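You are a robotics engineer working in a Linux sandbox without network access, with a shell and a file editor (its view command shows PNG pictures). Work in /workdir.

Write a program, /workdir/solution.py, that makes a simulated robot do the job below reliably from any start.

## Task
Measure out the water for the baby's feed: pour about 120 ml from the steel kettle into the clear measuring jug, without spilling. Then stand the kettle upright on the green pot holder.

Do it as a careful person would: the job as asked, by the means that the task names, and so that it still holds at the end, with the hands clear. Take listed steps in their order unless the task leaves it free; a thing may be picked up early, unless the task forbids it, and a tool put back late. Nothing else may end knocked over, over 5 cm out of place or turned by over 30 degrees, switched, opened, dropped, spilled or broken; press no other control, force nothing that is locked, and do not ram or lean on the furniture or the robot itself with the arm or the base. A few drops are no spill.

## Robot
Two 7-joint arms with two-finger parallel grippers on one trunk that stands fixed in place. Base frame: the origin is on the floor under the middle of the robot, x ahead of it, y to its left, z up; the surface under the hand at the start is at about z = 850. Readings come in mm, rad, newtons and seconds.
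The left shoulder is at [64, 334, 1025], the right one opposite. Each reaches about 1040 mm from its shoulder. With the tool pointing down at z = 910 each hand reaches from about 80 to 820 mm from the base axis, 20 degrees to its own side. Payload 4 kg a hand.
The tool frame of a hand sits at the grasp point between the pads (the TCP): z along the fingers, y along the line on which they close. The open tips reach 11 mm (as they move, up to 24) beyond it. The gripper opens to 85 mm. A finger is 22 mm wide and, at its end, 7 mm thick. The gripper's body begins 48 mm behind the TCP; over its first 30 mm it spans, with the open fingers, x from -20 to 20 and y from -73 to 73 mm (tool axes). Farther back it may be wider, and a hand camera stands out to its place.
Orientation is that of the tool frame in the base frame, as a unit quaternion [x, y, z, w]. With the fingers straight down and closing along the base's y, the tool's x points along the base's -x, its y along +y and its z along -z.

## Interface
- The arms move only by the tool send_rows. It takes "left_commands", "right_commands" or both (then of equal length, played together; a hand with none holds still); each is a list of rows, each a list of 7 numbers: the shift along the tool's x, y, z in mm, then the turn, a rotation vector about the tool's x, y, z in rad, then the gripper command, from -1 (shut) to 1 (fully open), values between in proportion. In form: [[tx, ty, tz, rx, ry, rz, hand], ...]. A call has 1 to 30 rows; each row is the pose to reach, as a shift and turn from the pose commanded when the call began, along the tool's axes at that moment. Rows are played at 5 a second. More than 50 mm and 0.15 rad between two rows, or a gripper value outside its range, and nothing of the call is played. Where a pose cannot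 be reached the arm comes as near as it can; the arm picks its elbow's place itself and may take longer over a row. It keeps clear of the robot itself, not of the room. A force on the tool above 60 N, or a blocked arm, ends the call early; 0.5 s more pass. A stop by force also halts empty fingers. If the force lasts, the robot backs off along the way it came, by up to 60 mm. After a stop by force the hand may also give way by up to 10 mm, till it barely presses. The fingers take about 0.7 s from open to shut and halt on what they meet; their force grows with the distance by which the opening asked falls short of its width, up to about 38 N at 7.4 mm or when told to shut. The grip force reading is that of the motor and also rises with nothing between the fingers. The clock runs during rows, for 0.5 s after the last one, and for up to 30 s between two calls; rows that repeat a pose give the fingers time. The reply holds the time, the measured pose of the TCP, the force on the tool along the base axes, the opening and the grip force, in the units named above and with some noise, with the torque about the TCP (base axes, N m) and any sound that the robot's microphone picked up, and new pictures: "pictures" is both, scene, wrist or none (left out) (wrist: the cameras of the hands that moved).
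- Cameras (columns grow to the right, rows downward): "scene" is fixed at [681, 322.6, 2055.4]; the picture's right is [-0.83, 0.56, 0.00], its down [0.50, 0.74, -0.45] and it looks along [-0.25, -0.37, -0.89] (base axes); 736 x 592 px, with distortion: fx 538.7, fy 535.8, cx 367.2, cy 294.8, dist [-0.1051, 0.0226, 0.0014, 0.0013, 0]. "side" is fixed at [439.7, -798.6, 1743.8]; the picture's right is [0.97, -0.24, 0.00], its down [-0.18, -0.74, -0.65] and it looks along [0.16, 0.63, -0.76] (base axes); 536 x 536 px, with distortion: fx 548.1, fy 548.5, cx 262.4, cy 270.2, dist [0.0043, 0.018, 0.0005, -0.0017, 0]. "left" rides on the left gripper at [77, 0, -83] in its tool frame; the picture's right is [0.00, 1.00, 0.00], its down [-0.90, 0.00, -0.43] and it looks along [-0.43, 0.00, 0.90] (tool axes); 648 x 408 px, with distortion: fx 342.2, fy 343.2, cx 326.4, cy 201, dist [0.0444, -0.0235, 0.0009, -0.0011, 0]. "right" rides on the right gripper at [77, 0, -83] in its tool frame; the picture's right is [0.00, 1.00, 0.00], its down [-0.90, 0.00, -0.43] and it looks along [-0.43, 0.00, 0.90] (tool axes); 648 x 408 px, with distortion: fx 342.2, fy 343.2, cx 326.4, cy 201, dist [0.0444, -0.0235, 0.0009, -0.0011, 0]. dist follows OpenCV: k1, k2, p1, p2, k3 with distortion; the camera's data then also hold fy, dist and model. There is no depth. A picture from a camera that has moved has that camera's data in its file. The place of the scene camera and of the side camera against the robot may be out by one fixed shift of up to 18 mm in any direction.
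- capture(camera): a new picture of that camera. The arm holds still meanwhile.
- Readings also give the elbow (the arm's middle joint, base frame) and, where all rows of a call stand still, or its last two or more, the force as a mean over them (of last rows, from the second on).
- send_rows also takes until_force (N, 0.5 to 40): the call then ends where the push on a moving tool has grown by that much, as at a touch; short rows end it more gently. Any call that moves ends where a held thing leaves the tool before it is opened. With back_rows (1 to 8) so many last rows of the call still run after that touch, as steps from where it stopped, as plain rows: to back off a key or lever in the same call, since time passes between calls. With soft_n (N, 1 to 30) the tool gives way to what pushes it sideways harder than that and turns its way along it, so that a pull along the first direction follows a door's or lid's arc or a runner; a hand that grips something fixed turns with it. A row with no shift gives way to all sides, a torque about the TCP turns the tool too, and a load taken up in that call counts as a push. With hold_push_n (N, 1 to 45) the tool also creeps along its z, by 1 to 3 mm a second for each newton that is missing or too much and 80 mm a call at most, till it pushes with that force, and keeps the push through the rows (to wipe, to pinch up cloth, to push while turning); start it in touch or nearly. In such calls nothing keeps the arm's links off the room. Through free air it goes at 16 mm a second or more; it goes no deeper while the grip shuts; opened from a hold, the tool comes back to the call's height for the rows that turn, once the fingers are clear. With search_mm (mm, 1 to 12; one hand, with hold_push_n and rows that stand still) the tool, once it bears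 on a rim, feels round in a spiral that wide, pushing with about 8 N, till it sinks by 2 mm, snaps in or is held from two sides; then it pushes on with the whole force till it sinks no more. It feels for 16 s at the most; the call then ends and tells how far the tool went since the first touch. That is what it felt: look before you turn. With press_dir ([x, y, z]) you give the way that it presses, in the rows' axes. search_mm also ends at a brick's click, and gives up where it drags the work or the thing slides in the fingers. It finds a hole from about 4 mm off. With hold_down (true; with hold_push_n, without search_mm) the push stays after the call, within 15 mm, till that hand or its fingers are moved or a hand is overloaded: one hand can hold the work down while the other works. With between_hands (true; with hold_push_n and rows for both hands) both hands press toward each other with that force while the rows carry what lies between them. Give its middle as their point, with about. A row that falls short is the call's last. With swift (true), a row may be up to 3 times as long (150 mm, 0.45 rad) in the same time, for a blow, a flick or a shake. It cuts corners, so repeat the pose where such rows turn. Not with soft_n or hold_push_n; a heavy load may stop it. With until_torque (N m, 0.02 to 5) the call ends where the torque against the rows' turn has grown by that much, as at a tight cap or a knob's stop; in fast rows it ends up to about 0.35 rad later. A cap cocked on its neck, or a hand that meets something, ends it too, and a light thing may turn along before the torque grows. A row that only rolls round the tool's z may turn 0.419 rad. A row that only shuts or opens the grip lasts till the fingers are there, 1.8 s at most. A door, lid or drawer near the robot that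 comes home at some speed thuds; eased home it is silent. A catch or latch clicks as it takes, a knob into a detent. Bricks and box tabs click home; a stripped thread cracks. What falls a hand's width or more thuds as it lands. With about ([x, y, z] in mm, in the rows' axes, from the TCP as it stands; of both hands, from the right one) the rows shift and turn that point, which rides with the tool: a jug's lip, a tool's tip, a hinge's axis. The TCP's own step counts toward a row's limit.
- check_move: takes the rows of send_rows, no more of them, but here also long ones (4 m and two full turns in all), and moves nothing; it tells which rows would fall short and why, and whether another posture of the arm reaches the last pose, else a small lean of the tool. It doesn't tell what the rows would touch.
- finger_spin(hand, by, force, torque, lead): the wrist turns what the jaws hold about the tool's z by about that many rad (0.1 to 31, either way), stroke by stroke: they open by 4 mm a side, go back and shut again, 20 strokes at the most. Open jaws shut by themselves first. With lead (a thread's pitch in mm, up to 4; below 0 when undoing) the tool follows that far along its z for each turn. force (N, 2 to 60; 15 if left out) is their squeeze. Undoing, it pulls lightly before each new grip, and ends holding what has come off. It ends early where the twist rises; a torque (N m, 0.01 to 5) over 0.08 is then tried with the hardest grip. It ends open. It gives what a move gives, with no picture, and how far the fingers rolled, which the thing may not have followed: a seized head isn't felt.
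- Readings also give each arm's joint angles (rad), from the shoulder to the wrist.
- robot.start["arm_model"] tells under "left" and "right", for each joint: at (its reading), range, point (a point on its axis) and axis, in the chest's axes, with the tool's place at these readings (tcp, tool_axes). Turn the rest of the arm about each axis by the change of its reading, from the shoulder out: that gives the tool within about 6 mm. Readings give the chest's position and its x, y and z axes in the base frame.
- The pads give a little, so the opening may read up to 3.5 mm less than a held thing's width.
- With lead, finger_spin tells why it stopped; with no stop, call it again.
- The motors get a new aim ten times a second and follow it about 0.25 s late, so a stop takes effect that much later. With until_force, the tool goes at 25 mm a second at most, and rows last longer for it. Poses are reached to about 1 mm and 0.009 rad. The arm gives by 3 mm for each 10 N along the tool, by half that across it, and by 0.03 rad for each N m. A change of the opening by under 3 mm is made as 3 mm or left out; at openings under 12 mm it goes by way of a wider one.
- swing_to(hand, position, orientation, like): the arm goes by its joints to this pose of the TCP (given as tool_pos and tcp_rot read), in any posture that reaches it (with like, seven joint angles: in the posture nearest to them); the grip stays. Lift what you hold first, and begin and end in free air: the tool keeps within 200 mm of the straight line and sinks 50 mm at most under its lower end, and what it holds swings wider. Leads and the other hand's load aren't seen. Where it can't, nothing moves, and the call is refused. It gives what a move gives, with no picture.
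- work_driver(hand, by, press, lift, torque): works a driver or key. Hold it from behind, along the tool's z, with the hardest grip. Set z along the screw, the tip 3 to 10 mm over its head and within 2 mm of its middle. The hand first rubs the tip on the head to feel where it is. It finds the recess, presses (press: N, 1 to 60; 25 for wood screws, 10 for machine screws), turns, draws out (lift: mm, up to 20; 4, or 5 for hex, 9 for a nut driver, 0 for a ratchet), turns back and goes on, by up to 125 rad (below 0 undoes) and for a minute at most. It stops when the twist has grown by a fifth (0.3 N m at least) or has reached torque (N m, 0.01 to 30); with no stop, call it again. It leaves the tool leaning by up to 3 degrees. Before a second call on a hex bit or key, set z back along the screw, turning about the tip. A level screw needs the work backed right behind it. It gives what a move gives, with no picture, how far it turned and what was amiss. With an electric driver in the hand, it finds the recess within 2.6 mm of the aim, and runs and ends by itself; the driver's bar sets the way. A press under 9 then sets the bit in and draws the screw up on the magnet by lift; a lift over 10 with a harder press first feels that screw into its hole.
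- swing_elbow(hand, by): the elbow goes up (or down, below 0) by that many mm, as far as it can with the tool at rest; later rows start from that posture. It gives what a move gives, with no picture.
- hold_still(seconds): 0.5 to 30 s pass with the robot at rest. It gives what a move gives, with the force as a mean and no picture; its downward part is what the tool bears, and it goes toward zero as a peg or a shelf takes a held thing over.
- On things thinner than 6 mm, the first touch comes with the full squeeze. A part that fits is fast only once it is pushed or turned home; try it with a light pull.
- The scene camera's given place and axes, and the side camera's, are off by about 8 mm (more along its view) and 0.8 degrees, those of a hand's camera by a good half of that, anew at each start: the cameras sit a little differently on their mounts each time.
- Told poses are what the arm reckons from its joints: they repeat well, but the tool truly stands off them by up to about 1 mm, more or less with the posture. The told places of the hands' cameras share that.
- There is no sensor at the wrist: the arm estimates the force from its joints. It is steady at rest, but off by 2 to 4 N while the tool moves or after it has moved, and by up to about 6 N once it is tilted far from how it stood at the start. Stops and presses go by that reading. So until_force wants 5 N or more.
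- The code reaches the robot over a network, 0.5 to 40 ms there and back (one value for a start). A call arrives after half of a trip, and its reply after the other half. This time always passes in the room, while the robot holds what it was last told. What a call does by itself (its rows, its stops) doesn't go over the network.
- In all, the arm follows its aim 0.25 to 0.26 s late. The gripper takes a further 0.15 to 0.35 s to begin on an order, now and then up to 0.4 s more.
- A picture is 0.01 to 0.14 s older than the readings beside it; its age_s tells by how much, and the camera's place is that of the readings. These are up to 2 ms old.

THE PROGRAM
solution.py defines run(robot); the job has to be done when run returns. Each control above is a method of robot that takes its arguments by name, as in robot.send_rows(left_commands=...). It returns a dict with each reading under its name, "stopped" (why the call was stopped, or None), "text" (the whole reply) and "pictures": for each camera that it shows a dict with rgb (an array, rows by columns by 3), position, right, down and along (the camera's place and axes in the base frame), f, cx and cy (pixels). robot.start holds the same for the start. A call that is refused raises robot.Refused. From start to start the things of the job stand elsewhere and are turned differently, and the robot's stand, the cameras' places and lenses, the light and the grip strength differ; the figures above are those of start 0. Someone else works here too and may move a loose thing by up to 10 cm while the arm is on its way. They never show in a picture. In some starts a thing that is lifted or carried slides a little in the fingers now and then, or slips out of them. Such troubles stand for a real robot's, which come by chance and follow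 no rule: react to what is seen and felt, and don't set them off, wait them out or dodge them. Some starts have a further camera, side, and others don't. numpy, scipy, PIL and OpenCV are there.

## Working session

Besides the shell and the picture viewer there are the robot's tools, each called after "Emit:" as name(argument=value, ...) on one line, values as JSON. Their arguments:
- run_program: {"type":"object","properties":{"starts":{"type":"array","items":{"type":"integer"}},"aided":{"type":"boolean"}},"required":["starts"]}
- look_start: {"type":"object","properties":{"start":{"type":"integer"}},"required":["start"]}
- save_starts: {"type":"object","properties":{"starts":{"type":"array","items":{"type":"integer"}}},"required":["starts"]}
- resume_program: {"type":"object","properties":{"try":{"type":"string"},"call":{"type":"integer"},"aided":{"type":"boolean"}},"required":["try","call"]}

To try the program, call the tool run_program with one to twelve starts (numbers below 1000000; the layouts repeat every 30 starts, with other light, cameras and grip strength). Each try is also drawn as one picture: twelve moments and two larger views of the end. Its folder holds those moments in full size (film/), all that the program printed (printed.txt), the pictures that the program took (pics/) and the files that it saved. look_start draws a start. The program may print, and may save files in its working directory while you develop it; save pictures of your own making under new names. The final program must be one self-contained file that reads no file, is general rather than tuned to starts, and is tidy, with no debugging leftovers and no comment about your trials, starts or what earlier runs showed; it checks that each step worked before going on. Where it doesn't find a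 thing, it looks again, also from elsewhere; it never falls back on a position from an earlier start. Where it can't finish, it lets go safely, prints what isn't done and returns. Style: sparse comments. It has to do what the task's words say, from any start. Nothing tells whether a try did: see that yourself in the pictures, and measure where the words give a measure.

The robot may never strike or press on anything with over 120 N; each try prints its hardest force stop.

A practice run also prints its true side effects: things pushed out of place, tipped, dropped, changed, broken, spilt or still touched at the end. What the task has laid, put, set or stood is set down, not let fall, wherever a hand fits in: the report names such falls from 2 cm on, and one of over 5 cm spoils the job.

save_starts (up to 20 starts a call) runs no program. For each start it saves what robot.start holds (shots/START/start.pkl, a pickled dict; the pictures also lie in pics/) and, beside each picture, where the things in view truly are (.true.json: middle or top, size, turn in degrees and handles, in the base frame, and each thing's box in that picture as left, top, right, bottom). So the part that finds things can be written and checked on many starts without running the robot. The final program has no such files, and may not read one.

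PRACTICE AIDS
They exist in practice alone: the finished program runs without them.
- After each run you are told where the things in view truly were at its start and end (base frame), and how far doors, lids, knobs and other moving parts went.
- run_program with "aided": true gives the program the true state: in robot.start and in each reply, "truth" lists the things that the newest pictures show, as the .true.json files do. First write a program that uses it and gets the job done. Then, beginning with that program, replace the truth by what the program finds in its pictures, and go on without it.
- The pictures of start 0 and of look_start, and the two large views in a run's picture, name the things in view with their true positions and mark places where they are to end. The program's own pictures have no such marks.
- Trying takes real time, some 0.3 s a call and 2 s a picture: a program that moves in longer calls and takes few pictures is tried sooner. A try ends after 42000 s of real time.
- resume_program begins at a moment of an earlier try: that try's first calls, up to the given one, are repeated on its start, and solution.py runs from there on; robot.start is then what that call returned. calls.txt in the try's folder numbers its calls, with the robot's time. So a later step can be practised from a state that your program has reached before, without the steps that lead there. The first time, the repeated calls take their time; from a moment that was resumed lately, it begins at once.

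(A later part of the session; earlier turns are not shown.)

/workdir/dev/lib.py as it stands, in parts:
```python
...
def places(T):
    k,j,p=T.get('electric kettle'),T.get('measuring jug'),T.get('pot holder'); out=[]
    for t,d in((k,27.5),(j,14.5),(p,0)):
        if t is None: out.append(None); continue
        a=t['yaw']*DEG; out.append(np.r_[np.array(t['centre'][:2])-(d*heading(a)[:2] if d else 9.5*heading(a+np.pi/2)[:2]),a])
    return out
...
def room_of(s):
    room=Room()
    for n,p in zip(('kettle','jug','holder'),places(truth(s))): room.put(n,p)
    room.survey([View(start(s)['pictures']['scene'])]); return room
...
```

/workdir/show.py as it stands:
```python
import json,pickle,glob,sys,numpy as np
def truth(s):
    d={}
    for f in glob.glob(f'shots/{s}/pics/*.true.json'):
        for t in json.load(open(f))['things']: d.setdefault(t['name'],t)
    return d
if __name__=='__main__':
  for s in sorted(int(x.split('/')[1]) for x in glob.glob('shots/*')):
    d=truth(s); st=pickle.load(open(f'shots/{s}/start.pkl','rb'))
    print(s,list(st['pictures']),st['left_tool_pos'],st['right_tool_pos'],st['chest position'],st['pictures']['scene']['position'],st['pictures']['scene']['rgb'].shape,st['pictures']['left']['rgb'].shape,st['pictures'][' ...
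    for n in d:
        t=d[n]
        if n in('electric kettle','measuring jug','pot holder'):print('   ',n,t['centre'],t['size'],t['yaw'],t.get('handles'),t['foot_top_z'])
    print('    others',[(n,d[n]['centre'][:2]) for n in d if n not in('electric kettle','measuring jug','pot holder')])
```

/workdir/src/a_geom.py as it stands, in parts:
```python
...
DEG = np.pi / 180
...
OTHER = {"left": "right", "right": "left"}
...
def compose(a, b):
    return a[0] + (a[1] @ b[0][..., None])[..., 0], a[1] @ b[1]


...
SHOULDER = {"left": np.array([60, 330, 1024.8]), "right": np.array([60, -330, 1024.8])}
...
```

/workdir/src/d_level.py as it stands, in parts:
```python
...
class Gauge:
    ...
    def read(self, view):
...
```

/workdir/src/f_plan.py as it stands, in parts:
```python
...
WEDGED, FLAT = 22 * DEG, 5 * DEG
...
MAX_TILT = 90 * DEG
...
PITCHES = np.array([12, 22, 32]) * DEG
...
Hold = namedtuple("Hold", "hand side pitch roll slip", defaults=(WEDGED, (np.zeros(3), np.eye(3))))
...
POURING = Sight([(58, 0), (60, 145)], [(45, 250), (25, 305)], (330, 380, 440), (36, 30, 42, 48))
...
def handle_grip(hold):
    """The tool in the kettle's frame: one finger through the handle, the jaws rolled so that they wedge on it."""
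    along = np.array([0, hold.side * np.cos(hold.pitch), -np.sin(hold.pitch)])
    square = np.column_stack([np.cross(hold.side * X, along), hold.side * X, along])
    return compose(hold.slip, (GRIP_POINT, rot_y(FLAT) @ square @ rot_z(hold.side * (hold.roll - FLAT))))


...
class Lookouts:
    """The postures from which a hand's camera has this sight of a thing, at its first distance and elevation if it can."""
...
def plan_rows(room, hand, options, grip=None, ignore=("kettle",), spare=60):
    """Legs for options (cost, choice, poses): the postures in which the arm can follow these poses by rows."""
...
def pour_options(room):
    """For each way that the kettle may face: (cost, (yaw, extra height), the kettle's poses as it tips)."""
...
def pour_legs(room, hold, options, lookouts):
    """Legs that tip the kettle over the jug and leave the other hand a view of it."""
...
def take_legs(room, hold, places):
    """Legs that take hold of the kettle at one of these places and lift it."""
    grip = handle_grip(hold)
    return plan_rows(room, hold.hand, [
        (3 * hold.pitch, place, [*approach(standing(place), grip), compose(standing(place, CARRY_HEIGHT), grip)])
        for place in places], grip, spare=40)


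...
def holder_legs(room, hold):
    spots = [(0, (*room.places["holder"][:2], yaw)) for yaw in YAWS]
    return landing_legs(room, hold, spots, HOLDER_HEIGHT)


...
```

```bash
cd /workdir && cat dev/lib.py; cat /tmp/pl.py /tmp/sc.py; ls /tmp/src_old; ls runs
```

```text
import sys,pickle,time,glob,json
sys.path.insert(0,'/workdir')
for f in sorted(glob.glob('/workdir/src/[a-y]_*.py')): exec(compile(open(f).read(),f,'exec'))
from show import truth
np.set_printoptions(precision=2,suppress=True,linewidth=170)
def start(s): return pickle.load(open(f'/workdir/shots/{s}/start.pkl','rb'))
def places(T):
    k,j,p=T.get('electric kettle'),T.get('measuring jug'),T.get('pot holder'); out=[]
    for t,d in((k,27.5),(j,14.5),(p,0)):
        if t is None: out.append(None); continue
        a=t['yaw']*DEG; out.append(np.r_[np.array(t['centre'][:2])-(d*heading(a)[:2] if d else 9.5*heading(a+np.pi/2)[:2]),a])
    return out
def gam(im,g=.7): return (255*(np.clip(im,0,255)/255.)**g).astype(np.uint8)
def savepng(n,im): cv2.imwrite(n,np.ascontiguousarray(im[...,::-1]))
def tile(ims,cols,out='/workdir/pics/m.png'):
    ims=[np.dstack([i]*3) if i.ndim==2 else i for i in ims]
    h=max(i.shape[0] for i in ims); w=max(i.shape[1] for i in ims); o=np.zeros((h*((len(ims)+cols-1)//cols),w*cols,3),np.uint8)
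    for k,i in enumerate(ims): o[k//cols*h:k//cols*h+i.shape[0],k%cols*w:k%cols*w+i.shape[1]]=i
    savepng(out,o)
def label(im,t): 
    im=np.ascontiguousarray(im); cv2.putText(im,str(t),(3,14),0,.5,(255,255,0),1); return im
def room_of(s):
    room=Room()
    for n,p in zip(('kettle','jug','holder'),places(truth(s))): room.put(n,p)
    room.survey([View(start(s)['pictures']['scene'])]); return room
def why(room,hand,trail,ignore=('kettle',)):
    B=arm_balls(hand,trail); out={}
    h=B[...,2]-COUNTER; g=h-ARM_RADII; out['counter']=(int(g.min()),*map(int,np.unravel_index(g.argmin(),g.shape)))
    for n,L in room.layers.items():
        if n in ignore: continue
        for d,top in L:
            g=np.hypot(lookup(d,B),np.maximum(h-top,0))-ARM_RADII
            out[f'{n}{top}']=(int(g.min()),*map(int,np.unravel_index(g.argmin(),g.shape)))
    sl=np.minimum(trail-JOINT_MIN,JOINT_MAX-trail)
    return {k:v for k,v in out.items() if v[0]<45},'slack',sl.min(0),'q6',np.abs(trail[:,5]).min().round(2),'stride',np.abs(np.diff(trail,axis=0)).max().round(2),'E',B[:,17,2].min().round()
def tool_of(r,h): return np.array(r[h+'_tool_pos'],float),Rotation.from_quat(r[h+'_tcp_rot']).as_matrix()
def draw(v,pts,box=None,z=3,g=.7,col=(255,0,0),im=None):
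    uv=v.project(pts).reshape(-1,2)
    if box is None:
        ok=uv[v.covers(uv)]; lo=np.maximum(ok.min(0)-15,0).astype(int); hi=(ok.max(0)+15).astype(int); box=(*lo,*hi)
    c=cv2.resize(gam(v.rgb if im is None else im,g)[box[1]:box[3],box[0]:box[2]],None,fx=z,fy=z,interpolation=cv2.INTER_CUBIC)
    for p in (uv-box[:2]+.5)*z-.5: cv2.circle(c,(int(round(p[0])),int(round(p[1]))),1,col,-1)
    return c
def grid(im,r1,r2,s,step=20):
    im=np.ascontiguousarray(im).copy()
    for x in range(int(np.ceil(r1[0]/step)*step),int(r1[1]),step):
        u=int(round((x-r1[0])/s)); im[::5,u]=(255,255,0); cv2.putText(im,str(x),(u+1,10),0,.35,(255,0,0))
    for y in range(int(np.ceil(r2[0]/step)*step),int(r2[1]),step):
        v=min(int(round((r2[1]-y)/s)),im.shape[0]-1); im[v,::5]=(255,255,0); cv2.putText(im,str(y),(1,v-1),0,.35,(255,0,0))
    return im
def ortho(v,o,e1,e2,r1,r2,s=.5,g=.7,step=20):
    a=np.arange(r1[0],r1[1],s); b=np.arange(r2[1],r2[0],-s)
    uv=v.project(o+a[None,:,None]*e1+b[:,None,None]*e2).astype(np.float32)
    im=gam(cv2.remap(v.rgb,uv[...,0],uv[...,1],cv2.INTER_CUBIC),g)
    return grid(im,r1,r2,s,step) if step else im
def log(run): return pickle.load(open(glob.glob(f'/workdir/runs/{run:03d}_*/log.pkl')[0],'rb'))
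def views(run):
    L=log(run); st=L[0][2]; m={h:calibrate(st['pictures'][h],tool_of(st,h)) for h in OTHER}; m.update(scene=np.zeros(3),side=np.zeros(3)); out=[]; last=dict(st)
    for t,n,r,T in L:
        if n=='capture':
            (c,p),=r['pictures'].items(); v=View(p,m[c]); v.tag,v.cam,v.T,v.r,v.run=t,c,T,dict(last),run; v.now={x['name'] for x in r.get('truth',[])}; out.append(v)
        else: last.update(r)
    return out
def torques(h,q,load=0,moment=None):
    (p,R),pts,ax=forward(h,q); S,E,W=pts[0],pts[3],pts[5]; u,f,z=unit(E-S),unit(W-E),R[:,2]
    ms=[(1.1636,S+100*u,1),(1.1636,S+328*u,2),(.93,E+75*f,3),(.678,E+272*f,4),(.678,W+45*z,5),(.5,W+136*z,6),(1.05,W+217*z,6),(load/9.81,p,6)]
    return np.array([sum(np.dot(ax[j],np.cross((c-pts[j])/1000,-9.81*m*Z)) for m,c,k in ms if k>=j) for j in range(7)])
def log(run,s='*'): return pickle.load(open(glob.glob(f'/workdir/runs/{run:03d}_start{s}/log.pkl')[0],'rb'))
def views(run,s='*'):
    L=log(run,s); st=L[0][2]; m={h:calibrate(st['pictures'][h],tool_of(st,h)) for h in OTHER}; m.update(scene=np.zeros(3),side=np.zeros(3)); out=[]; last=dict(st)
    for t,n,r,T in L:
        if n=='capture':
            (c,p),=r['pictures'].items(); v=View(p,m[c]); v.tag,v.cam,v.T,v.r,v.run=t,c,T,dict(last),(run,s); v.now={x['name']:x for x in r.get('truth',[])}; out.append(v)
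        else: last.update(r)
    return out

def log(run,s='*'):
    L=pickle.load(open(glob.glob(f'/workdir/runs/{run:03d}_start{s}/log.pkl')[0],'rb'))
    for x in L:
        for p in x[2].get('pictures',{}).values():
            if isinstance(p['rgb'],bytes): p['rgb']=cv2.imdecode(np.frombuffer(p['rgb'],np.uint8),1)
    return L
def unwrapj(v,jug,s=.2,rng=(-70,70),zs=(-6,42),im=None,da=.5):
    foot=standing(jug)[0]; a0=bearing(v.eye-foot); a=a0+np.arange(*rng,da)*DEG; z=np.arange(zs[1],zs[0],-s)
    P=foot+(46.5+.07*(z[:,None,None]-3.5))*heading(a)+z[:,None,None]*Z
    uv=v.project(P).astype(np.float32); return cv2.remap(v.rgb if im is None else im,uv[...,0],uv[...,1],cv2.INTER_CUBIC)
def stretch(im):
    im=im.astype(float); lo,hi=np.percentile(im,(1,99.5)); return np.clip((im-lo)/(hi-lo)*255,0,255).astype(np.uint8)

def views(run,s='*',tags=None):
    import os
    d=glob.glob(f'/workdir/runs/{run:03d}_start{s}')[0]; L=pickle.load(open(d+'/log.pkl','rb')); st=L[0][2]
    def dec(p):
        if isinstance(p['rgb'],bytes): p['rgb']=cv2.imdecode(np.frombuffer(p['rgb'],np.uint8),1)
        return p
    if not os.path.exists(d+'/mount.pkl'): pickle.dump({h:hand_correction(dec(st['pictures'][h]),tool_of(st,h)) for h in OTHER},open(d+'/mount.pkl','wb'))
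    m={h:np.r_[x,0,0,0][:6] for h,x in pickle.load(open(d+'/mount.pkl','rb')).items()}; m.update(scene=np.zeros(6),side=np.zeros(6)); out=[]; last=dict(st)
    for t,n,r,T in L:
        if n=='capture':
            if tags and t not in tags: continue
            (c,p),=r['pictures'].items(); v=View(dec(p),m[c]); v.tag,v.cam,v.T,v.r,v.run=t,c,T,dict(last),(run,s); v.now={x['name']:x for x in r.get('truth',[])}; out.append(v)
            if c in OTHER: v.mask_fingers(tool_of(last,c),last[c+'_finger_gap'])
        else: last.update(r)
    return out
R20=[(20,s) for s in (0,2,7,15,21,26)]
def allviews(runs,*tags): return [v for r in runs for v in views(*r,tags)]
from scipy.optimize import least_squares
exec(open('/workdir/dev/aid.py').read().split('from scipy.optimize import least_squares')[1].split('def state')[0])
NAMES=('kettle','jug','holder')
def overlay(v,name,pose,z=2,size=None):
    o=OUTLINES[name]; eye=((v.eye-pose[0])@pose[1])[None]
    f=(unit(eye-o.middles)*o.normals).sum(-1)>0.05
    S=o.strokes[f].reshape(-1,3)
    if o.cone: S=np.r_[S,o.flanks(eye).reshape(-1,3)]
    P=placed(pose,S); uv=v.project(P); ok=uv[v.covers(uv)]
    if not len(ok): return np.zeros((50,50,3),np.uint8)
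    lo=np.maximum(ok.min(0)-15,0).astype(int); hi=(ok.max(0)+15).astype(int)
    if size: z=size/max(hi-lo)
    return draw(v,P,(*lo,*hi),z)
def perr(name,p,t):
    d=p-t; d[2]=(wrap(4*d[2])/4 if name=='holder' else wrap(d[2]))/DEG; return d.round(1)
def posediff(e,t):
    d=compose(inverse(e),t); P=np.array([LIP,[0,0,0],GRIP_POINT])
    w=placed(d,P)-P
    return 'rot %s lip %s foot %s grip %s'%((Rotation.from_matrix(d[1]).as_rotvec()/DEG).round().astype(int),*w.round().astype(int))
exec(open('/workdir/dev/lib.py').read())
for s in range(int(sys.argv[1]),30,2) if len(sys.argv)==2 else map(int,sys.argv[1:]):
    room=room_of(s); t=time.time(); o='%2d K %s %d:'%(s,room.places['kettle'][:2].round(),room.places['kettle'][2]/DEG)
    o+=' look '+'/'.join('%.1f'%min([l.cost for h in OTHER for l in Lookouts(room,h,n,CLOSE_UP[n]).beside(Sweep(OTHER[h],REST[OTHER[h]][None]))]+[99]) for n in NAMES)
    def g(p):
        global o
        W=plan_grasp(room,p)
        if W: o+=' take %.1f %s%+d p%d;'%(W[0].cost,W[0].choice.hand,W[0].choice.side,round(W[0].choice.pitch/DEG))
        return W
    W=g(True)
    if not W:
        T=plan_tow(room,True)
        if not T: print(o,'NO TOW'); continue
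        h,grip,place=T[0].choice; o+=' TOW %.1f %s lean %d to %s %d;'%(T[0].cost,h,np.arcsin(grip[1][0,2])/DEG,np.round(place[:2]),place[2]/DEG)
        room.put('kettle',place); W=g(True)
        if not W: print(o,'NO TAKE'); continue
    hold=W[0].choice
    LO=Lookouts(room,OTHER[hold.hand],'jug',POURING); P=pour_legs(room,hold,pour_options(room),LO)[0]
    w=LO.beside(Sweep(hold.hand,P.trail,handle_grip(hold)),P.choice[0]+np.pi)
    if w:
        cam=compose(forward(OTHER[hold.hand],w[0].trail[0])[0],CAMERA_MOUNT); d=cam[0]-standing(room.places['jug'])[0]
        o+=' watch %.1f d%d e%d a%d'%(w[0].cost,np.linalg.norm(d),np.arcsin(unit(d)[2])/DEG,wrap(bearing(d)-P.choice[0]-np.pi)/DEG)
    else: o+=' NO WATCH'
    L=holder_legs(room,hold)
    if not L:
        S=staging_legs(room,hold,False)
        if not S: print(o,'NO STAGE'); continue
        o+=' STAGE %.1f %s %d;'%(S[0].cost,np.round(S[0].choice[:2]),S[0].choice[2]/DEG); room.put('kettle',S[0].choice)
        W=g(False)
        if not W: print(o,'NO TAKE'); continue
        hold=W[0].choice; L=holder_legs(room,hold)
    w=Lookouts(room,OTHER[hold.hand],'holder',LANDING).beside(Sweep(hold.hand,L[0].trail,None))
    print(o,'land %.1f w %.1f'%(L[0].cost,w[0].cost if w else 99),'t %.0f'%(time.time()-t),flush=True)
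exec(open('/workdir/dev/lib.py').read())
src=open('/workdir/src/c_find.py').read(); exec(src[src.index('def find('):].replace('def find(','def find_all(').replace('return max(fits, key=lambda fit: fit[1])','return sorted(fits,key=lambda f:-f[1])'))
import os
for s in range(int(sys.argv[1]),int(sys.argv[2]),2):
    v=View(start(s)['pictures']['scene']); T=places(truth(s)); out=''; t0=time.time()
    for name,t in zip(NAMES,T):
        if t is None: out+=' | hidden'; continue
        F=find_all(v,name,np.array([350.,0,0]),1300); p,m=F[0]
        good=[f[1] for f in F if np.linalg.norm((f[0]-t)[:2])<60]; bad=[f[1] for f in F if np.linalg.norm((f[0]-t)[:2])>=60]
        out+=' | %s %.2f/%.2f'%(perr(name,p,t).round().astype(int),max(good+[0]),max(bad+[0]))
    print(s,out,'%.1fs'%(time.time()-t0),T[0][:2].round(),flush=True)
a_geom.py
b_view.py
c_find.py
d_level.py
e_room.py
f_plan.py
g_body.py
h_job.py
003_start9
004_start8
005_start3
006_start9
007_start3
008_start1
009_start1
010_start1
011_start1
012_start1
013_start1
014_start9
015_start9
016_start9
017_start9
018_start12
018_start9
019_start9
020_start0
020_start15
020_start2
020_start21
020_start26
020_start7
```

```bash
cd /workdir && diff /tmp/src_old/f_plan.py src/f_plan.py | head -150
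```

```text
5d4
< # The kettle's frame: z up from the middle of its foot, x towards its handle.
7a7
> KETTLE_WEIGHT = 12.0
17,19d16
< HOPELESS = 50
< 
< HAND_CHANGE = 3
20a18
> HAND_CHANGE, HOPELESS = 3, 50
23c21,29
< Hold = namedtuple("Hold", "hand side pitch")
---
> Hold = namedtuple("Hold", "hand side pitch roll slip", defaults=(WEDGED, (np.zeros(3), np.eye(3))))
> 
> # What a hand's camera has to show and should also show, as circles (radius, height), and from where.
> Sight = namedtuple("Sight", "needed wanted distances elevations")
> CLOSE_UP = {"kettle": Sight([(90, 10), (80, 185)], [], (470, 560), (65, 55, 75, 45)),
>             "jug": Sight([(60, 0), (80, 145)], [], (430, 520), (60, 50, 70, 40)),
>             "holder": Sight([(130, 10)], [], (400, 500), (65, 55, 45))}
> POURING = Sight([(58, 0), (60, 145)], [(45, 250), (25, 305)], (330, 380, 440), (36, 30, 42, 48))
> LANDING = Sight([(110, 10)], [(50, 230)], (520, 600), (50, 42, 58, 34))
26c32
< def handle_grip(hold, roll=WEDGED):
---
> def handle_grip(hold):
30c36
<     return GRIP_POINT, rot_y(FLAT) @ square @ rot_z(hold.side * (roll - FLAT))
---
>     return compose(hold.slip, (GRIP_POINT, rot_y(FLAT) @ square @ rot_z(hold.side * (hold.roll - FLAT))))
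54,58c60,62
<     """The tool's way to this grip; the first pose has the kettle in the camera's view."""
<     if abs(grip[1][1, 2]) > 0.5:
<         steps = shifted(backed(grip, 75), 165 * Z), backed(grip, 75), grip
<     else:
<         steps = backed(grip, 150), backed(grip, 50), grip
---
>     """The tool's way to this grip; the first pose has the kettle in the middle of the camera's view."""
>     camera = CAMERA_MOUNT[0] + 265 * CAMERA_MOUNT[1][:, 2]
>     steps = (np.array([35, 0, 160]) - grip[1] @ camera, grip[1]), backed(grip, 75), grip
67c71
< def strain(room, hand, trail, grip):
---
> def strain(hand, trail, grip):
69c73
<     load = (placed(inverse(grip), KETTLE_CENTRE[None])[0], room.weight) if grip else ()
---
>     load = (placed(inverse(grip), KETTLE_CENTRE[None])[0], KETTLE_WEIGHT) if grip else ()
76a81,133
> class Sweep:
>     """The space that an arm and its load take up at these joint angles (t, 7)."""
> 
>     def __init__(self, hand, trail, grip=None):
>         balls, self.loaded = [arm_balls(hand, trail)], grip is not None
>         if self.loaded:
>             kettle = compose(forward(hand, trail)[0], inverse(grip))
>             balls.append(placed(kettle, KETTLE_BALLS[::2, :3] * [0.5, 0.5, 0.7] + 25 * Z))
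>         self.tree = cKDTree(np.concatenate(balls, 1).reshape(-1, 3))
> 
>     def gap(self, centres, radii):
>         return (self.tree.query(centres, distance_upper_bound=200)[0] - 55 - radii).min(-1)
> 
> 
> class Lookouts:
>     """The postures from which a hand's camera has this sight of a thing, at its first distance and elevation if it can."""
> 
>     def __init__(self, room, hand, name, sight):
>         foot = standing(room.places[name])[0]
>         circles = np.concatenate([r * heading(YAWS[::3]) + h * Z + foot for r, h in sight.needed + sight.wanted])
>         needed = 8 * len(sight.needed)
>         distance, elevation, azimuth, roll, rise = np.array(list(product(
>             sight.distances, np.array(sight.elevations) * DEG, YAWS, YAWS[::3], (0.5, 0.25) if sight.wanted else (0.5,)))).T
>         eyes = foot + distance[:, None] * (rot_z(azimuth) @ rot_y(-elevation))[..., 0]
>         rays = circles - eyes[:, None]
>         dips = -np.arcsin(unit(rays)[..., 2])
>         axes = rot_z(azimuth) @ rot_y(-np.pi / 2 - dips.max(1) + rise * np.ptp(dips, axis=1)) @ rot_z(roll + np.pi / 2)
>         x, y, z = np.moveaxis(rays @ axes, -1, 0)
>         hidden = (np.abs(x) > 0.88 * z) | (np.abs(y) > 0.55 * z) | (y > 0.12 * z) & (np.abs(x) > 0.33 * z)
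>         tools = compose((eyes, axes), inverse(CAMERA_MOUNT))
>         lines = eyes[:, None] + np.linspace(0.1, 0.75, 8)[:, None] * (foot - eyes)[:, None]
>         cost = (3 * penalty(room.clearance(lines, 0, (name, "counter")), 50, -10) + penalty(-tools[1][:, 2, 2], 0.3, 0.1)
>                 + 4 * np.abs(elevation - elevation[0]) + (distance - distance[0]) / 150
>                 + 8 * hidden[:, :needed].mean(1) + hidden[:, needed:].sum(1) / 6)
>         q = postures(hand, tools, (0, 25))
>         cost = cost[:, None] + penalty(slack(q), 0.4, 0.1)
>         index, q, cost = np.nonzero(cost < 8)[0], q[cost < 8], cost[cost < 8]
>         balls = arm_balls(hand, q)
>         cost += 3 * penalty(room.clearance(balls, ARM_RADII), 80, 30) + strain(hand, q[:, None], None) / 2
>         ranked = np.argsort(cost)
>         best = np.concatenate([ranked[azimuth[index[ranked]] == yaw][:20] for yaw in YAWS])
>         best = best[cost[best] < HOPELESS]
>         self.cost, self.joints, self.azimuth = cost[best], q[best], azimuth[index[best]]
>         self.balls, self.lines = balls[best], lines[index[best]]
> 
>     def beside(self, other, front=None):
>         """Those that keep clear of the other arm, as legs; front is the best side to look from."""
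>         cost = self.cost + 3 * penalty(other.gap(self.balls, ARM_RADII), 70, 25) + 3 * penalty(other.gap(self.lines, 0), 30, -20)
>         if front is not None:
>             cost = cost + penalty(np.cos(self.azimuth - front), 0.9, -0.6) * 3
>         return cheapest(Leg(c, None, joints[None]) for c, joints in zip(cost, self.joints))
> 
> 
93c150
<             + strain(room, hand, trail, grip))
---
>             + strain(hand, trail, grip))
97c154
< def plan_swing(room, hand, start, legs, grip=None, detours=0, ignore=()):
---
> def plan_swing(room, hand, start, legs, grip=None, detours=0, other=None):
114,115c171,173
<     tool = forward(hand, trail)[0]
<     gap = room.clearance(arm_balls(hand, trail), ARM_RADII, ignore)
---
>     tool, balls = forward(hand, trail)[0], arm_balls(hand, trail)
>     ignore = ("kettle",) if grip or other and other.loaded else ()
>     gap = np.minimum(room.clearance(balls, ARM_RADII, ignore), other.gap(balls, ARM_RADII) if other else np.inf)
120,121c178,180
<         low = room.clearance(placed(kettle, KETTLE_BALLS[:, :3]), KETTLE_BALLS[:, 3], ignore)
<         gap = np.minimum(gap, low + 25)
---
>         balls, radii = placed(kettle, KETTLE_BALLS[:, :3]), KETTLE_BALLS[:, 3]
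>         gap = np.minimum(gap, room.clearance(balls, radii, ignore) + 25)
>         gap = np.minimum(gap, other.gap(balls, radii) if other else np.inf)
127c186
<     cost += strain(room, hand, trail[:, 2:], grip) / 2
---
>     cost += strain(hand, trail[:, 2:], grip) / 2
148,152c207,216
< def pour_legs(room, hold, options):
<     rolls = np.interp(np.linspace(0, MAX_TILT, 10) / DEG, (35, 55), (WEDGED, FLAT))
<     grips = [handle_grip(hold, roll) for roll in rolls]
<     return plan_rows(room, hold.hand, [(cost, choice, [compose(p, g) for p, g in zip(poses, grips)])
<                                        for cost, choice, poses in options], grips[0])
---
> def pour_legs(room, hold, options, lookouts):
>     """Legs that tip the kettle over the jug and leave the other hand a view of it."""
>     grips = [handle_grip(hold._replace(roll=roll))
>              for roll in np.interp(np.linspace(0, MAX_TILT, 10) / DEG, (35, 55), (hold.roll, FLAT))]
>     legs = []
>     for leg in plan_rows(room, hold.hand, [(cost, choice, [compose(p, g) for p, g in zip(poses, grips)])
>                                            for cost, choice, poses in options], grips[0])[:30]:
>         watch = lookouts.beside(Sweep(hold.hand, leg.trail[::3], grips[0]), leg.choice[0] + np.pi)
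>         legs.append(leg._replace(cost=leg.cost + (watch[0].cost / 2 if watch else HOPELESS)))
>     return cheapest(legs)
179,189c243,254
<     """For each hold that can go on with the job: the cost of that, its pouring legs and its landing legs."""
<     options, found = pour_options(room) if pouring else None, {}
<     for hold in map(Hold._make, product(SHOULDER, (1, -1), PITCHES)):
<         landings = holder_legs(room, hold)[:40]
```

```bash
cd /workdir && export OMP_NUM_THREADS=1 && cat > /tmp/d1.py <<'E'
exec(open('/workdir/dev/lib.py').read())
for s in map(int,sys.argv[1:]):
    room=room_of(s); print(s,{k:v.round(1) for k,v in room.places.items()})
    options=pour_options(room)
    print(' options',[round(float(o[0]),1) for o in options])
    for hand in SHOULDER:
        LO=Lookouts(room,OTHER[hand],'jug',POURING)
        print(' ',hand,'lookouts',len(LO.cost),sorted(set((LO.azimuth/DEG).round())),LO.cost.min() if len(LO.cost) else None)
        for side,pitch in product((1,-1),PITCHES):
            hold=Hold(hand,side,pitch)
            grips = [handle_grip(hold._replace(roll=roll)) for roll in np.interp(np.linspace(0, MAX_TILT, 10) / DEG, (35, 55), (hold.roll, FLAT))]
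            raw=plan_rows(room, hold.hand, [(cost, choice, [compose(p, g) for p, g in zip(poses, grips)]) for cost, choice, poses in options], grips[0])
            P=pour_legs(room,hold,options,LO); T=take_legs(room,hold,[room.places['kettle']]); L=holder_legs(room,hold)
            print('   ',side,round(pitch/DEG),'raw',len(raw),'%.1f'%(raw[0].cost if raw else 99),sorted({round(l.choice[0]/DEG) for l in raw}),'pour %.1f take %.1f land %.1f'%tuple(x[0].cost if x else 99 for x in (P,T,L)))
E
python /tmp/d1.py 17 22 25 3 20 27 28
```

```text
17 {'kettle': array([ 938.9, -243.7,   -2.1]), 'jug': array([599.5, -19. ,   0.1]), 'holder': array([797.9, 448.3,  -2.4])}
 options [0.9, 0.6, 0.5, 0.0, 0.0, 0.0, 0.0, 0.0, 0.0, 0.0, 0.0, 0.0, 0.1, 0.1, 0.0, 0.0, 0.0, 0.0, 0.0, 0.0, 0.0, 0.0, 0.3, 0.6]
  left lookouts 292 [np.float64(105.0), np.float64(120.0), np.float64(135.0), np.float64(150.0), np.float64(165.0), np.float64(180.0), np.float64(195.0), np.float64(210.0), np.float64(225.0), np.float64(240.0), np.float64(255.0), np.float64(270.0), np.float64(285.0), np.float64(300.0), np.float64(315.0)] 0.7333333333333333
    1 12 raw 40 0.0 [165, 180, 195, 210, 225, 240, 255] pour 0.5 take 99.0 land 0.0
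    1 22 raw 43 0.0 [165, 180, 195, 210, 225, 240, 255] pour 0.6 take 99.0 land 0.0
    1 32 raw 33 0.1 [180, 195, 210, 225, 240, 255] pour 0.6 take 99.0 land 0.0
    -1 12 raw 25 0.0 [30, 45, 60, 75, 90, 105] pour 0.4 take 99.0 land 0.0
    -1 22 raw 13 0.2 [30, 45, 75, 90] pour 0.6 take 99.0 land 0.0
    -1 32 raw 13 0.1 [45, 60, 75, 90] pour 0.5 take 99.0 land 0.0
  right lookouts 280 [np.float64(45.0), np.float64(60.0), np.float64(75.0), np.float64(90.0), np.float64(105.0), np.float64(120.0), np.float64(135.0), np.float64(150.0), np.float64(165.0), np.float64(180.0), np.float64(195.0), np.float64(210.0), np.float64(225.0), np.float64(240.0)] 0.7333333333333333
    1 12 raw 29 0.0 [255, 270, 285, 300, 315, 330] pour 0.4 take 99.0 land 99.0
    1 22 raw 16 0.1 [270, 285, 300, 315, 330] pour 0.5 take 99.0 land 99.0
    1 32 raw 12 0.2 [270, 285, 315, 330] pour 0.6 take 99.0 land 99.0
    -1 12 raw 44 0.1 [105, 120, 135, 150, 165, 180, 195] pour 0.6 take 99.0 land 99.0
    -1 22 raw 48 0.0 [105, 120, 135, 150, 165, 180, 195] pour 0.6 take 99.0 land 99.0
    -1 32 raw 35 0.0 [105, 120, 135, 150, 165, 180] pour 0.6 take 99.0 land 99.0
22 {'kettle': array([ 644.1, -211.7,    2. ]), 'jug': array([692.7,  97.7,  -1.9]), 'holder': array([626. , 443.2,  -2.1])}
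 options [0.6, 0.6, 0.6, 0.6, 0.3, 0.3, 0.0, 0.0, 0.0, 0.0, 0.0, 0.0, 0.0, 0.0, 0.0, 0.5, 0.6, 0.9, 0.6, 0.3, 0.3, 0.5, 0.6, 0.6]
  left lookouts 234 [np.float64(135.0), np.float64(150.0), np.float64(165.0), np.float64(180.0), np.float64(195.0), np.float64(210.0), np.float64(225.0), np.float64(240.0), np.float64(255.0), np.float64(270.0), np.float64(285.0), np.float64(300.0)] 0.7333333333333333
    1 12 raw 45 0.0 [165, 180, 195, 210, 225, 240, 255, 270] pour 1.4 take 99.0 land 0.0
    1 22 raw 43 0.0 [180, 195, 210, 225, 240, 255] pour 1.7 take 99.0 land 0.0
    1 32 raw 35 0.0 [195, 210, 225, 240, 255, 270] pour 1.7 take 99.0 land 0.0
    -1 12 raw 39 0.0 [45, 60, 75, 90, 105, 120, 135, 150] pour 0.5 take 99.0 land 0.0
    -1 22 raw 25 0.1 [45, 60, 75, 90, 105, 120, 135] pour 0.6 take 99.0 land 0.0
    -1 32 raw 13 0.1 [60, 75, 90, 105, 135] pour 0.7 take 99.0 land 0.0
  right lookouts 262 [np.float64(60.0), np.float64(75.0), np.float64(90.0), np.float64(105.0), np.float64(120.0), np.float64(135.0), np.float64(150.0), np.float64(165.0), np.float64(180.0), np.float64(195.0), np.float64(210.0), np.float64(225.0), np.float64(240.0), np.float64(255.0)] 0.7333333333333333
    1 12 raw 24 0.5 [240, 255, 270, 285, 300, 315] pour 0.8 take 99.0 land 99.0
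    1 22 raw 10 1.0 [255, 270, 285, 300] pour 1.3 take 99.0 land 99.0
    1 32 raw 8 1.3 [270, 285, 300] pour 1.7 take 99.0 land 99.0
    -1 12 raw 27 0.1 [135, 150, 165, 180] pour 0.9 take 99.0 land 99.0
    -1 22 raw 24 0.4 [135, 150, 165, 180] pour 1.8 take 99.0 land 99.0
    -1 32 raw 14 0.3 [135, 150, 165] pour 1.7 take 99.0 land 99.0
25 {'kettle': array([ 966.2, -169.4,   -2.1]), 'jug': array([549.8, -18. ,  -0.2]), 'holder': array([603.4, 472. ,  -1.1])}
 options [0.8, 0.5, 0.0, 0.0, 0.0, 0.0, 0.0, 0.0, 0.0, 0.0, 0.3, 0.6, 0.6, 0.4, 0.0, 0.0, 0.0, 0.0, 0.0, 0.0, 0.0, 0.3, 0.6, 0.8]
  left lookouts 287 [np.float64(105.0), np.float64(120.0), np.float64(135.0), np.float64(150.0), np.float64(165.0), np.float64(180.0), np.float64(195.0), np.float64(210.0), np.float64(225.0), np.float64(240.0), np.float64(255.0), np.float64(270.0), np.float64(285.0), np.float64(300.0), np.float64(315.0)] 0.7333333333333333
    1 12 raw 36 0.6 [150, 165, 180, 195, 210, 240, 255] pour 1.3 take 99.0 land 0.0
    1 22 raw 45 0.5 [165, 180, 195, 210, 225, 240, 255] pour 1.4 take 99.0 land 0.0
    1 32 raw 42 0.1 [165, 180, 195, 210, 225, 240, 255] pour 1.5 take 99.0 land 0.0
    -1 12 raw 23 0.0 [15, 30, 45, 60, 75, 90] pour 0.4 take 99.0 land 0.0
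    -1 22 raw 19 0.1 [30, 45, 60, 75, 90] pour 0.4 take 99.0 land 0.0
    -1 32 raw 14 0.2 [30, 45, 75] pour 0.6 take 99.0 land 0.0
  right lookouts 282 [np.float64(45.0), np.float64(60.0), np.float64(75.0), np.float64(90.0), np.float64(105.0), np.float64(120.0), np.float64(135.0), np.float64(150.0), np.float64(165.0), np.float64(180.0), np.float64(195.0), np.float64(210.0), np.float64(225.0), np.float64(240.0), np.float64(255.0)] 0.7333333333333333
    1 12 raw 24 0.1 [270, 285, 300, 315, 330, 345] pour 0.5 take 99.0 land 99.0
    1 22 raw 26 0.5 [270, 285, 300, 315, 330] pour 0.8 take 99.0 land 99.0
    1 32 raw 17 0.2 [285, 300, 315, 330] pour 0.6 take 99.0 land 99.0
    -1 12 raw 29 0.2 [105, 120, 150, 180, 195, 210] pour 1.0 take 99.0 land 99.0
    -1 22 raw 41 0.1 [105, 120, 135, 150, 165, 180, 195] pour 1.2 take 99.0 land 99.0
    -1 32 raw 29 0.3 [105, 120, 135, 150, 165, 180, 195] pour 1.3 take 99.0 land 99.0
3 {'kettle': array([ 850.3, -333.3,   -2.7]), 'jug': array([588.8,  -5.9,   1.3]), 'holder': array([631.6, 394. ,  -1.7])}
 options [0.4, 0.4, 0.6, 0.4, 0.7, 0.9, 0.6, 0.3, 0.0, 0.0, 0.0, 0.0, 0.0, 0.0, 0.0, 0.0, 0.2, 0.3, 0.0, 0.0, 0.0, 0.0, 0.0, 0.3]
  left lookouts 286 [np.float64(105.0), np.float64(120.0), np.float64(135.0), np.float64(150.0), np.float64(165.0), np.float64(180.0), np.float64(195.0), np.float64(210.0), np.float64(225.0), np.float64(240.0), np.float64(255.0), np.float64(270.0), np.float64(285.0), np.float64(300.0), np.float64(315.0)] 0.7333333333333333
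    1 12 raw 42 0.1 [150, 165, 180, 195, 210, 225, 240, 255] pour 0.7 take 99.0 land 0.0
    1 22 raw 46 0.0 [165, 180, 195, 210, 225, 240, 255] pour 0.9 take 99.0 land 0.0
    1 32 raw 37 0.0 [180, 195, 210, 225, 240, 255] pour 0.9 take 99.0 land 0.0
    -1 12 raw 27 0.5 [30, 45, 60, 75, 90, 105] pour 0.9 take 99.0 land 0.0
    -1 22 raw 12 0.8 [30, 45, 60, 75, 90] pour 1.2 take 99.0 land 0.0
    -1 32 raw 14 1.1 [30, 45, 60, 75, 90] pour 1.5 take 99.0 land 0.0
  right lookouts 286 [np.float64(45.0), np.float64(60.0), np.float64(75.0), np.float64(90.0), np.float64(105.0), np.float64(120.0), np.float64(135.0), np.float64(150.0), np.float64(165.0), np.float64(180.0), np.float64(195.0), np.float64(210.0), np.float64(225.0), np.float64(240.0), np.float64(255.0)] 0.7333333333333333
    1 12 raw 26 0.0 [255, 270, 285, 300, 315, 330] pour 0.4 take 99.0 land 99.0
    1 22 raw 15 0.3 [270, 285, 300, 315, 330] pour 0.6 take 99.0 land 99.0
    1 32 raw 12 0.2 [270, 285, 315, 330] pour 0.6 take 99.0 land 99.0
    -1 12 raw 41 0.0 [105, 120, 135, 150, 165, 180, 195] pour 0.6 take 99.0 land 99.0
    -1 22 raw 46 0.0 [105, 120, 135, 150, 165, 180, 195] pour 0.9 take 99.0 land 99.0
    -1 32 raw 34 0.0 [105, 120, 135, 150, 165, 180] pour 0.8 take 99.0 land 99.0
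20 {'kettle': array([ 726.5, -309. ,    3.1]), 'jug': array([668.5,  39.8,  -3.1]), 'holder': array([634.5, 258.2,  -2. ])}
 options [0.6, 0.6, 0.6, 0.6, 0.3, 0.0, 0.0, 0.0, 0.0, 0.0, 0.3, 0.6, 0.9, 0.6, 0.5, 0.0, 0.0, 0.0, 0.0, 0.0, 0.0, 0.0, 0.3, 0.5]
  left lookouts 260 [np.float64(120.0), np.float64(135.0), np.float64(150.0), np.float64(165.0), np.float64(180.0), np.float64(195.0), np.float64(210.0), np.float64(225.0), np.float64(240.0), np.float64(255.0), np.float64(270.0), np.float64(285.0), np.float64(300.0)] 0.7333333333333333
    1 12 raw 41 0.0 [165, 180, 195, 210, 225, 240, 255] pour 2.0 take 99.0 land 0.9
    1 22 raw 31 0.4 [180, 195, 210, 225, 240, 255] pour 2.0 take 99.0 land 0.0
    1 32 raw 26 0.7 [180, 195, 210, 225, 240, 255] pour 2.2 take 99.0 land 0.0
    -1 12 raw 26 0.0 [45, 60, 75, 90, 105, 120, 135] pour 0.4 take 99.0 land 0.5
    -1 22 raw 17 0.0 [45, 60, 75, 90, 105] pour 0.4 take 99.0 land 0.0
    -1 32 raw 11 0.2 [45, 60, 75, 90, 105] pour 0.5 take 99.0 land 0.0
  right lookouts 274 [np.float64(60.0), np.float64(75.0), np.float64(90.0), np.float64(105.0), np.float64(120.0), np.float64(135.0), np.float64(150.0), np.float64(165.0), np.float64(180.0), np.float64(195.0), np.float64(210.0), np.float64(225.0), np.float64(240.0), np.float64(255.0)] 0.7333333333333333
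    1 12 raw 22 0.0 [240, 255, 270, 285, 300, 315] pour 0.4 take 99.0 land 99.0
    1 22 raw 15 0.0 [255, 270, 285, 315] pour 0.4 take 99.0 land 99.0
    1 32 raw 13 0.2 [255, 270, 285, 300, 315] pour 0.6 take 99.0 land 99.0
    -1 12 raw 36 0.1 [120, 135, 150, 165, 180, 195] pour 1.9 take 99.0 land 1.1
    -1 22 raw 30 0.3 [120, 135, 150, 165, 180] pour 2.0 take 99.0 land 0.7
    -1 32 raw 22 0.4 [120, 135, 150, 165] pour 2.1 take 99.0 land 0.6
27 {'kettle': array([ 805.4, -317.4,    3.1]), 'jug': array([ 437.3, -191.5,   -3. ]), 'holder': array([485. , 276.7,  -0.2])}
 options [0.2, 0.3, 0.1, 0.0, 0.0, 0.0, 0.0, 0.0, 0.0, 0.0, 0.0, 0.4, 0.7, 0.9, 0.6, 0.2, 0.0, 0.0, 0.0, 0.0, 0.0, 0.0, 0.0, 0.0]
  left lookouts 346 [np.float64(75.0), np.float64(90.0), np.float64(105.0), np.float64(120.0), np.float64(135.0), np.float64(150.0), np.float64(165.0), np.float64(180.0), np.float64(195.0), np.float64(210.0), np.float64(225.0), np.float64(240.0), np.float64(255.0), np.float64(270.0), np.float64(285.0), np.float64(300.0), np.float64(315.0), np.float64(330.0)] 0.7333333333333333
    1 12 raw 16 0.0 [135, 150, 165] pour 0.5 take 99.0 land 0.7
    1 22 raw 14 0.0 [150, 165, 180] pour 0.5 take 99.0 land 0.3
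    1 32 raw 8 0.7 [150, 165, 180] pour 1.2 take 99.0 land 0.0
    -1 12 raw 16 0.1 [15, 30, 45, 60, 75] pour 0.5 take 99.0 land 0.0
    -1 22 raw 15 0.8 [15, 30, 45, 60, 75] pour 1.1 take 99.0 land 0.0
    -1 32 raw 13 0.6 [15, 30, 45, 60, 75] pour 1.0 take 99.0 land 0.0
  right lookouts 182 [np.float64(30.0), np.float64(45.0), np.float64(60.0), np.float64(75.0), np.float64(90.0), np.float64(105.0), np.float64(120.0), np.float64(135.0), np.float64(150.0), np.float64(165.0)] 0.7333333333333333
    1 12 raw 25 0.0 [0, 300, 315, 330, 345] pour 0.4 take 99.0 land 2.0
    1 22 raw 29 0.0 [0, 315, 330, 345] pour 0.4 take 99.0 land 1.3
    1 32 raw 30 0.1 [0, 240, 300, 315, 330, 345] pour 0.5 take 99.0 land 0.1
    -1 12 raw 11 0.9 [45, 60, 75, 180, 195] pour 2.6 take 99.0 land 0.1
    -1 22 raw 8 0.8 [45, 60, 75] pour 4.0 take 99.0 land 0.0
    -1 32 raw 30 0.5 [45, 60, 75, 90, 135, 150] pour 2.7 take 99.0 land 0.1
28 {'kettle': array([ 717.5, -369. ,    3.1]), 'jug': array([593.3, 111.9,   1.8]), 'holder': array([607.5, 349.8,  -1.7])}
 options [0.6, 0.6, 0.3, 0.3, 0.0, 0.4, 0.6, 0.9, 0.6, 0.3, 0.0, 0.0, 0.0, 0.0, 0.0, 0.0, 0.0, 0.0, 0.2, 0.3, 0.0, 0.3, 0.3, 0.6]
  left lookouts 260 [np.float64(135.0), np.float64(150.0), np.float64(165.0), np.float64(180.0), np.float64(195.0), np.float64(210.0), np.float64(225.0), np.float64(240.0), np.float64(255.0), np.float64(270.0), np.float64(285.0), np.float64(300.0), np.float64(315.0)] 0.7333333333333333
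    1 12 raw 41 0.0 [165, 180, 195, 225, 240, 255, 270] pour 0.9 take 99.0 land 0.5
    1 22 raw 45 0.0 [165, 180, 195, 210, 225, 240, 255, 270] pour 0.8 take 99.0 land 0.0
    1 32 raw 47 0.0 [180, 195, 210, 225, 240, 255, 270] pour 1.1 take 99.0 land 0.0
    -1 12 raw 31 0.0 [30, 45, 60, 75, 90] pour 0.4 take 99.0 land 0.0
    -1 22 raw 30 0.1 [30, 45, 60, 75, 90, 105] pour 0.5 take 99.0 land 0.0
    -1 32 raw 25 0.9 [30, 45, 60, 75, 90, 105] pour 1.3 take 99.0 land 0.0
  right lookouts 290 [np.float64(45.0), np.float64(60.0), np.float64(75.0), np.float64(90.0), np.float64(105.0), np.float64(120.0), np.float64(135.0), np.float64(150.0), np.float64(165.0), np.float64(180.0), np.float64(195.0), np.float64(210.0), np.float64(225.0), np.float64(240.0), np.float64(255.0), np.float64(270.0)] 0.7333333333333333
    1 12 raw 24 0.2 [255, 270, 285, 300, 315, 330] pour 0.6 take 99.0 land 99.0
    1 22 raw 16 0.3 [255, 270, 285, 300, 315, 330] pour 0.7 take 99.0 land 99.0
    1 32 raw 12 0.2 [270, 285, 300, 315] pour 0.6 take 99.0 land 99.0
    -1 12 raw 37 0.0 [120, 135, 150, 165, 180, 195, 210] pour 0.7 take 99.0 land 3.0
    -1 22 raw 33 0.1 [120, 135, 150, 165, 180, 195] pour 0.8 take 99.0 land 2.4
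    -1 32 raw 23 0.0 [135, 150, 165, 180] pour 1.0 take 99.0 land 99.0
```

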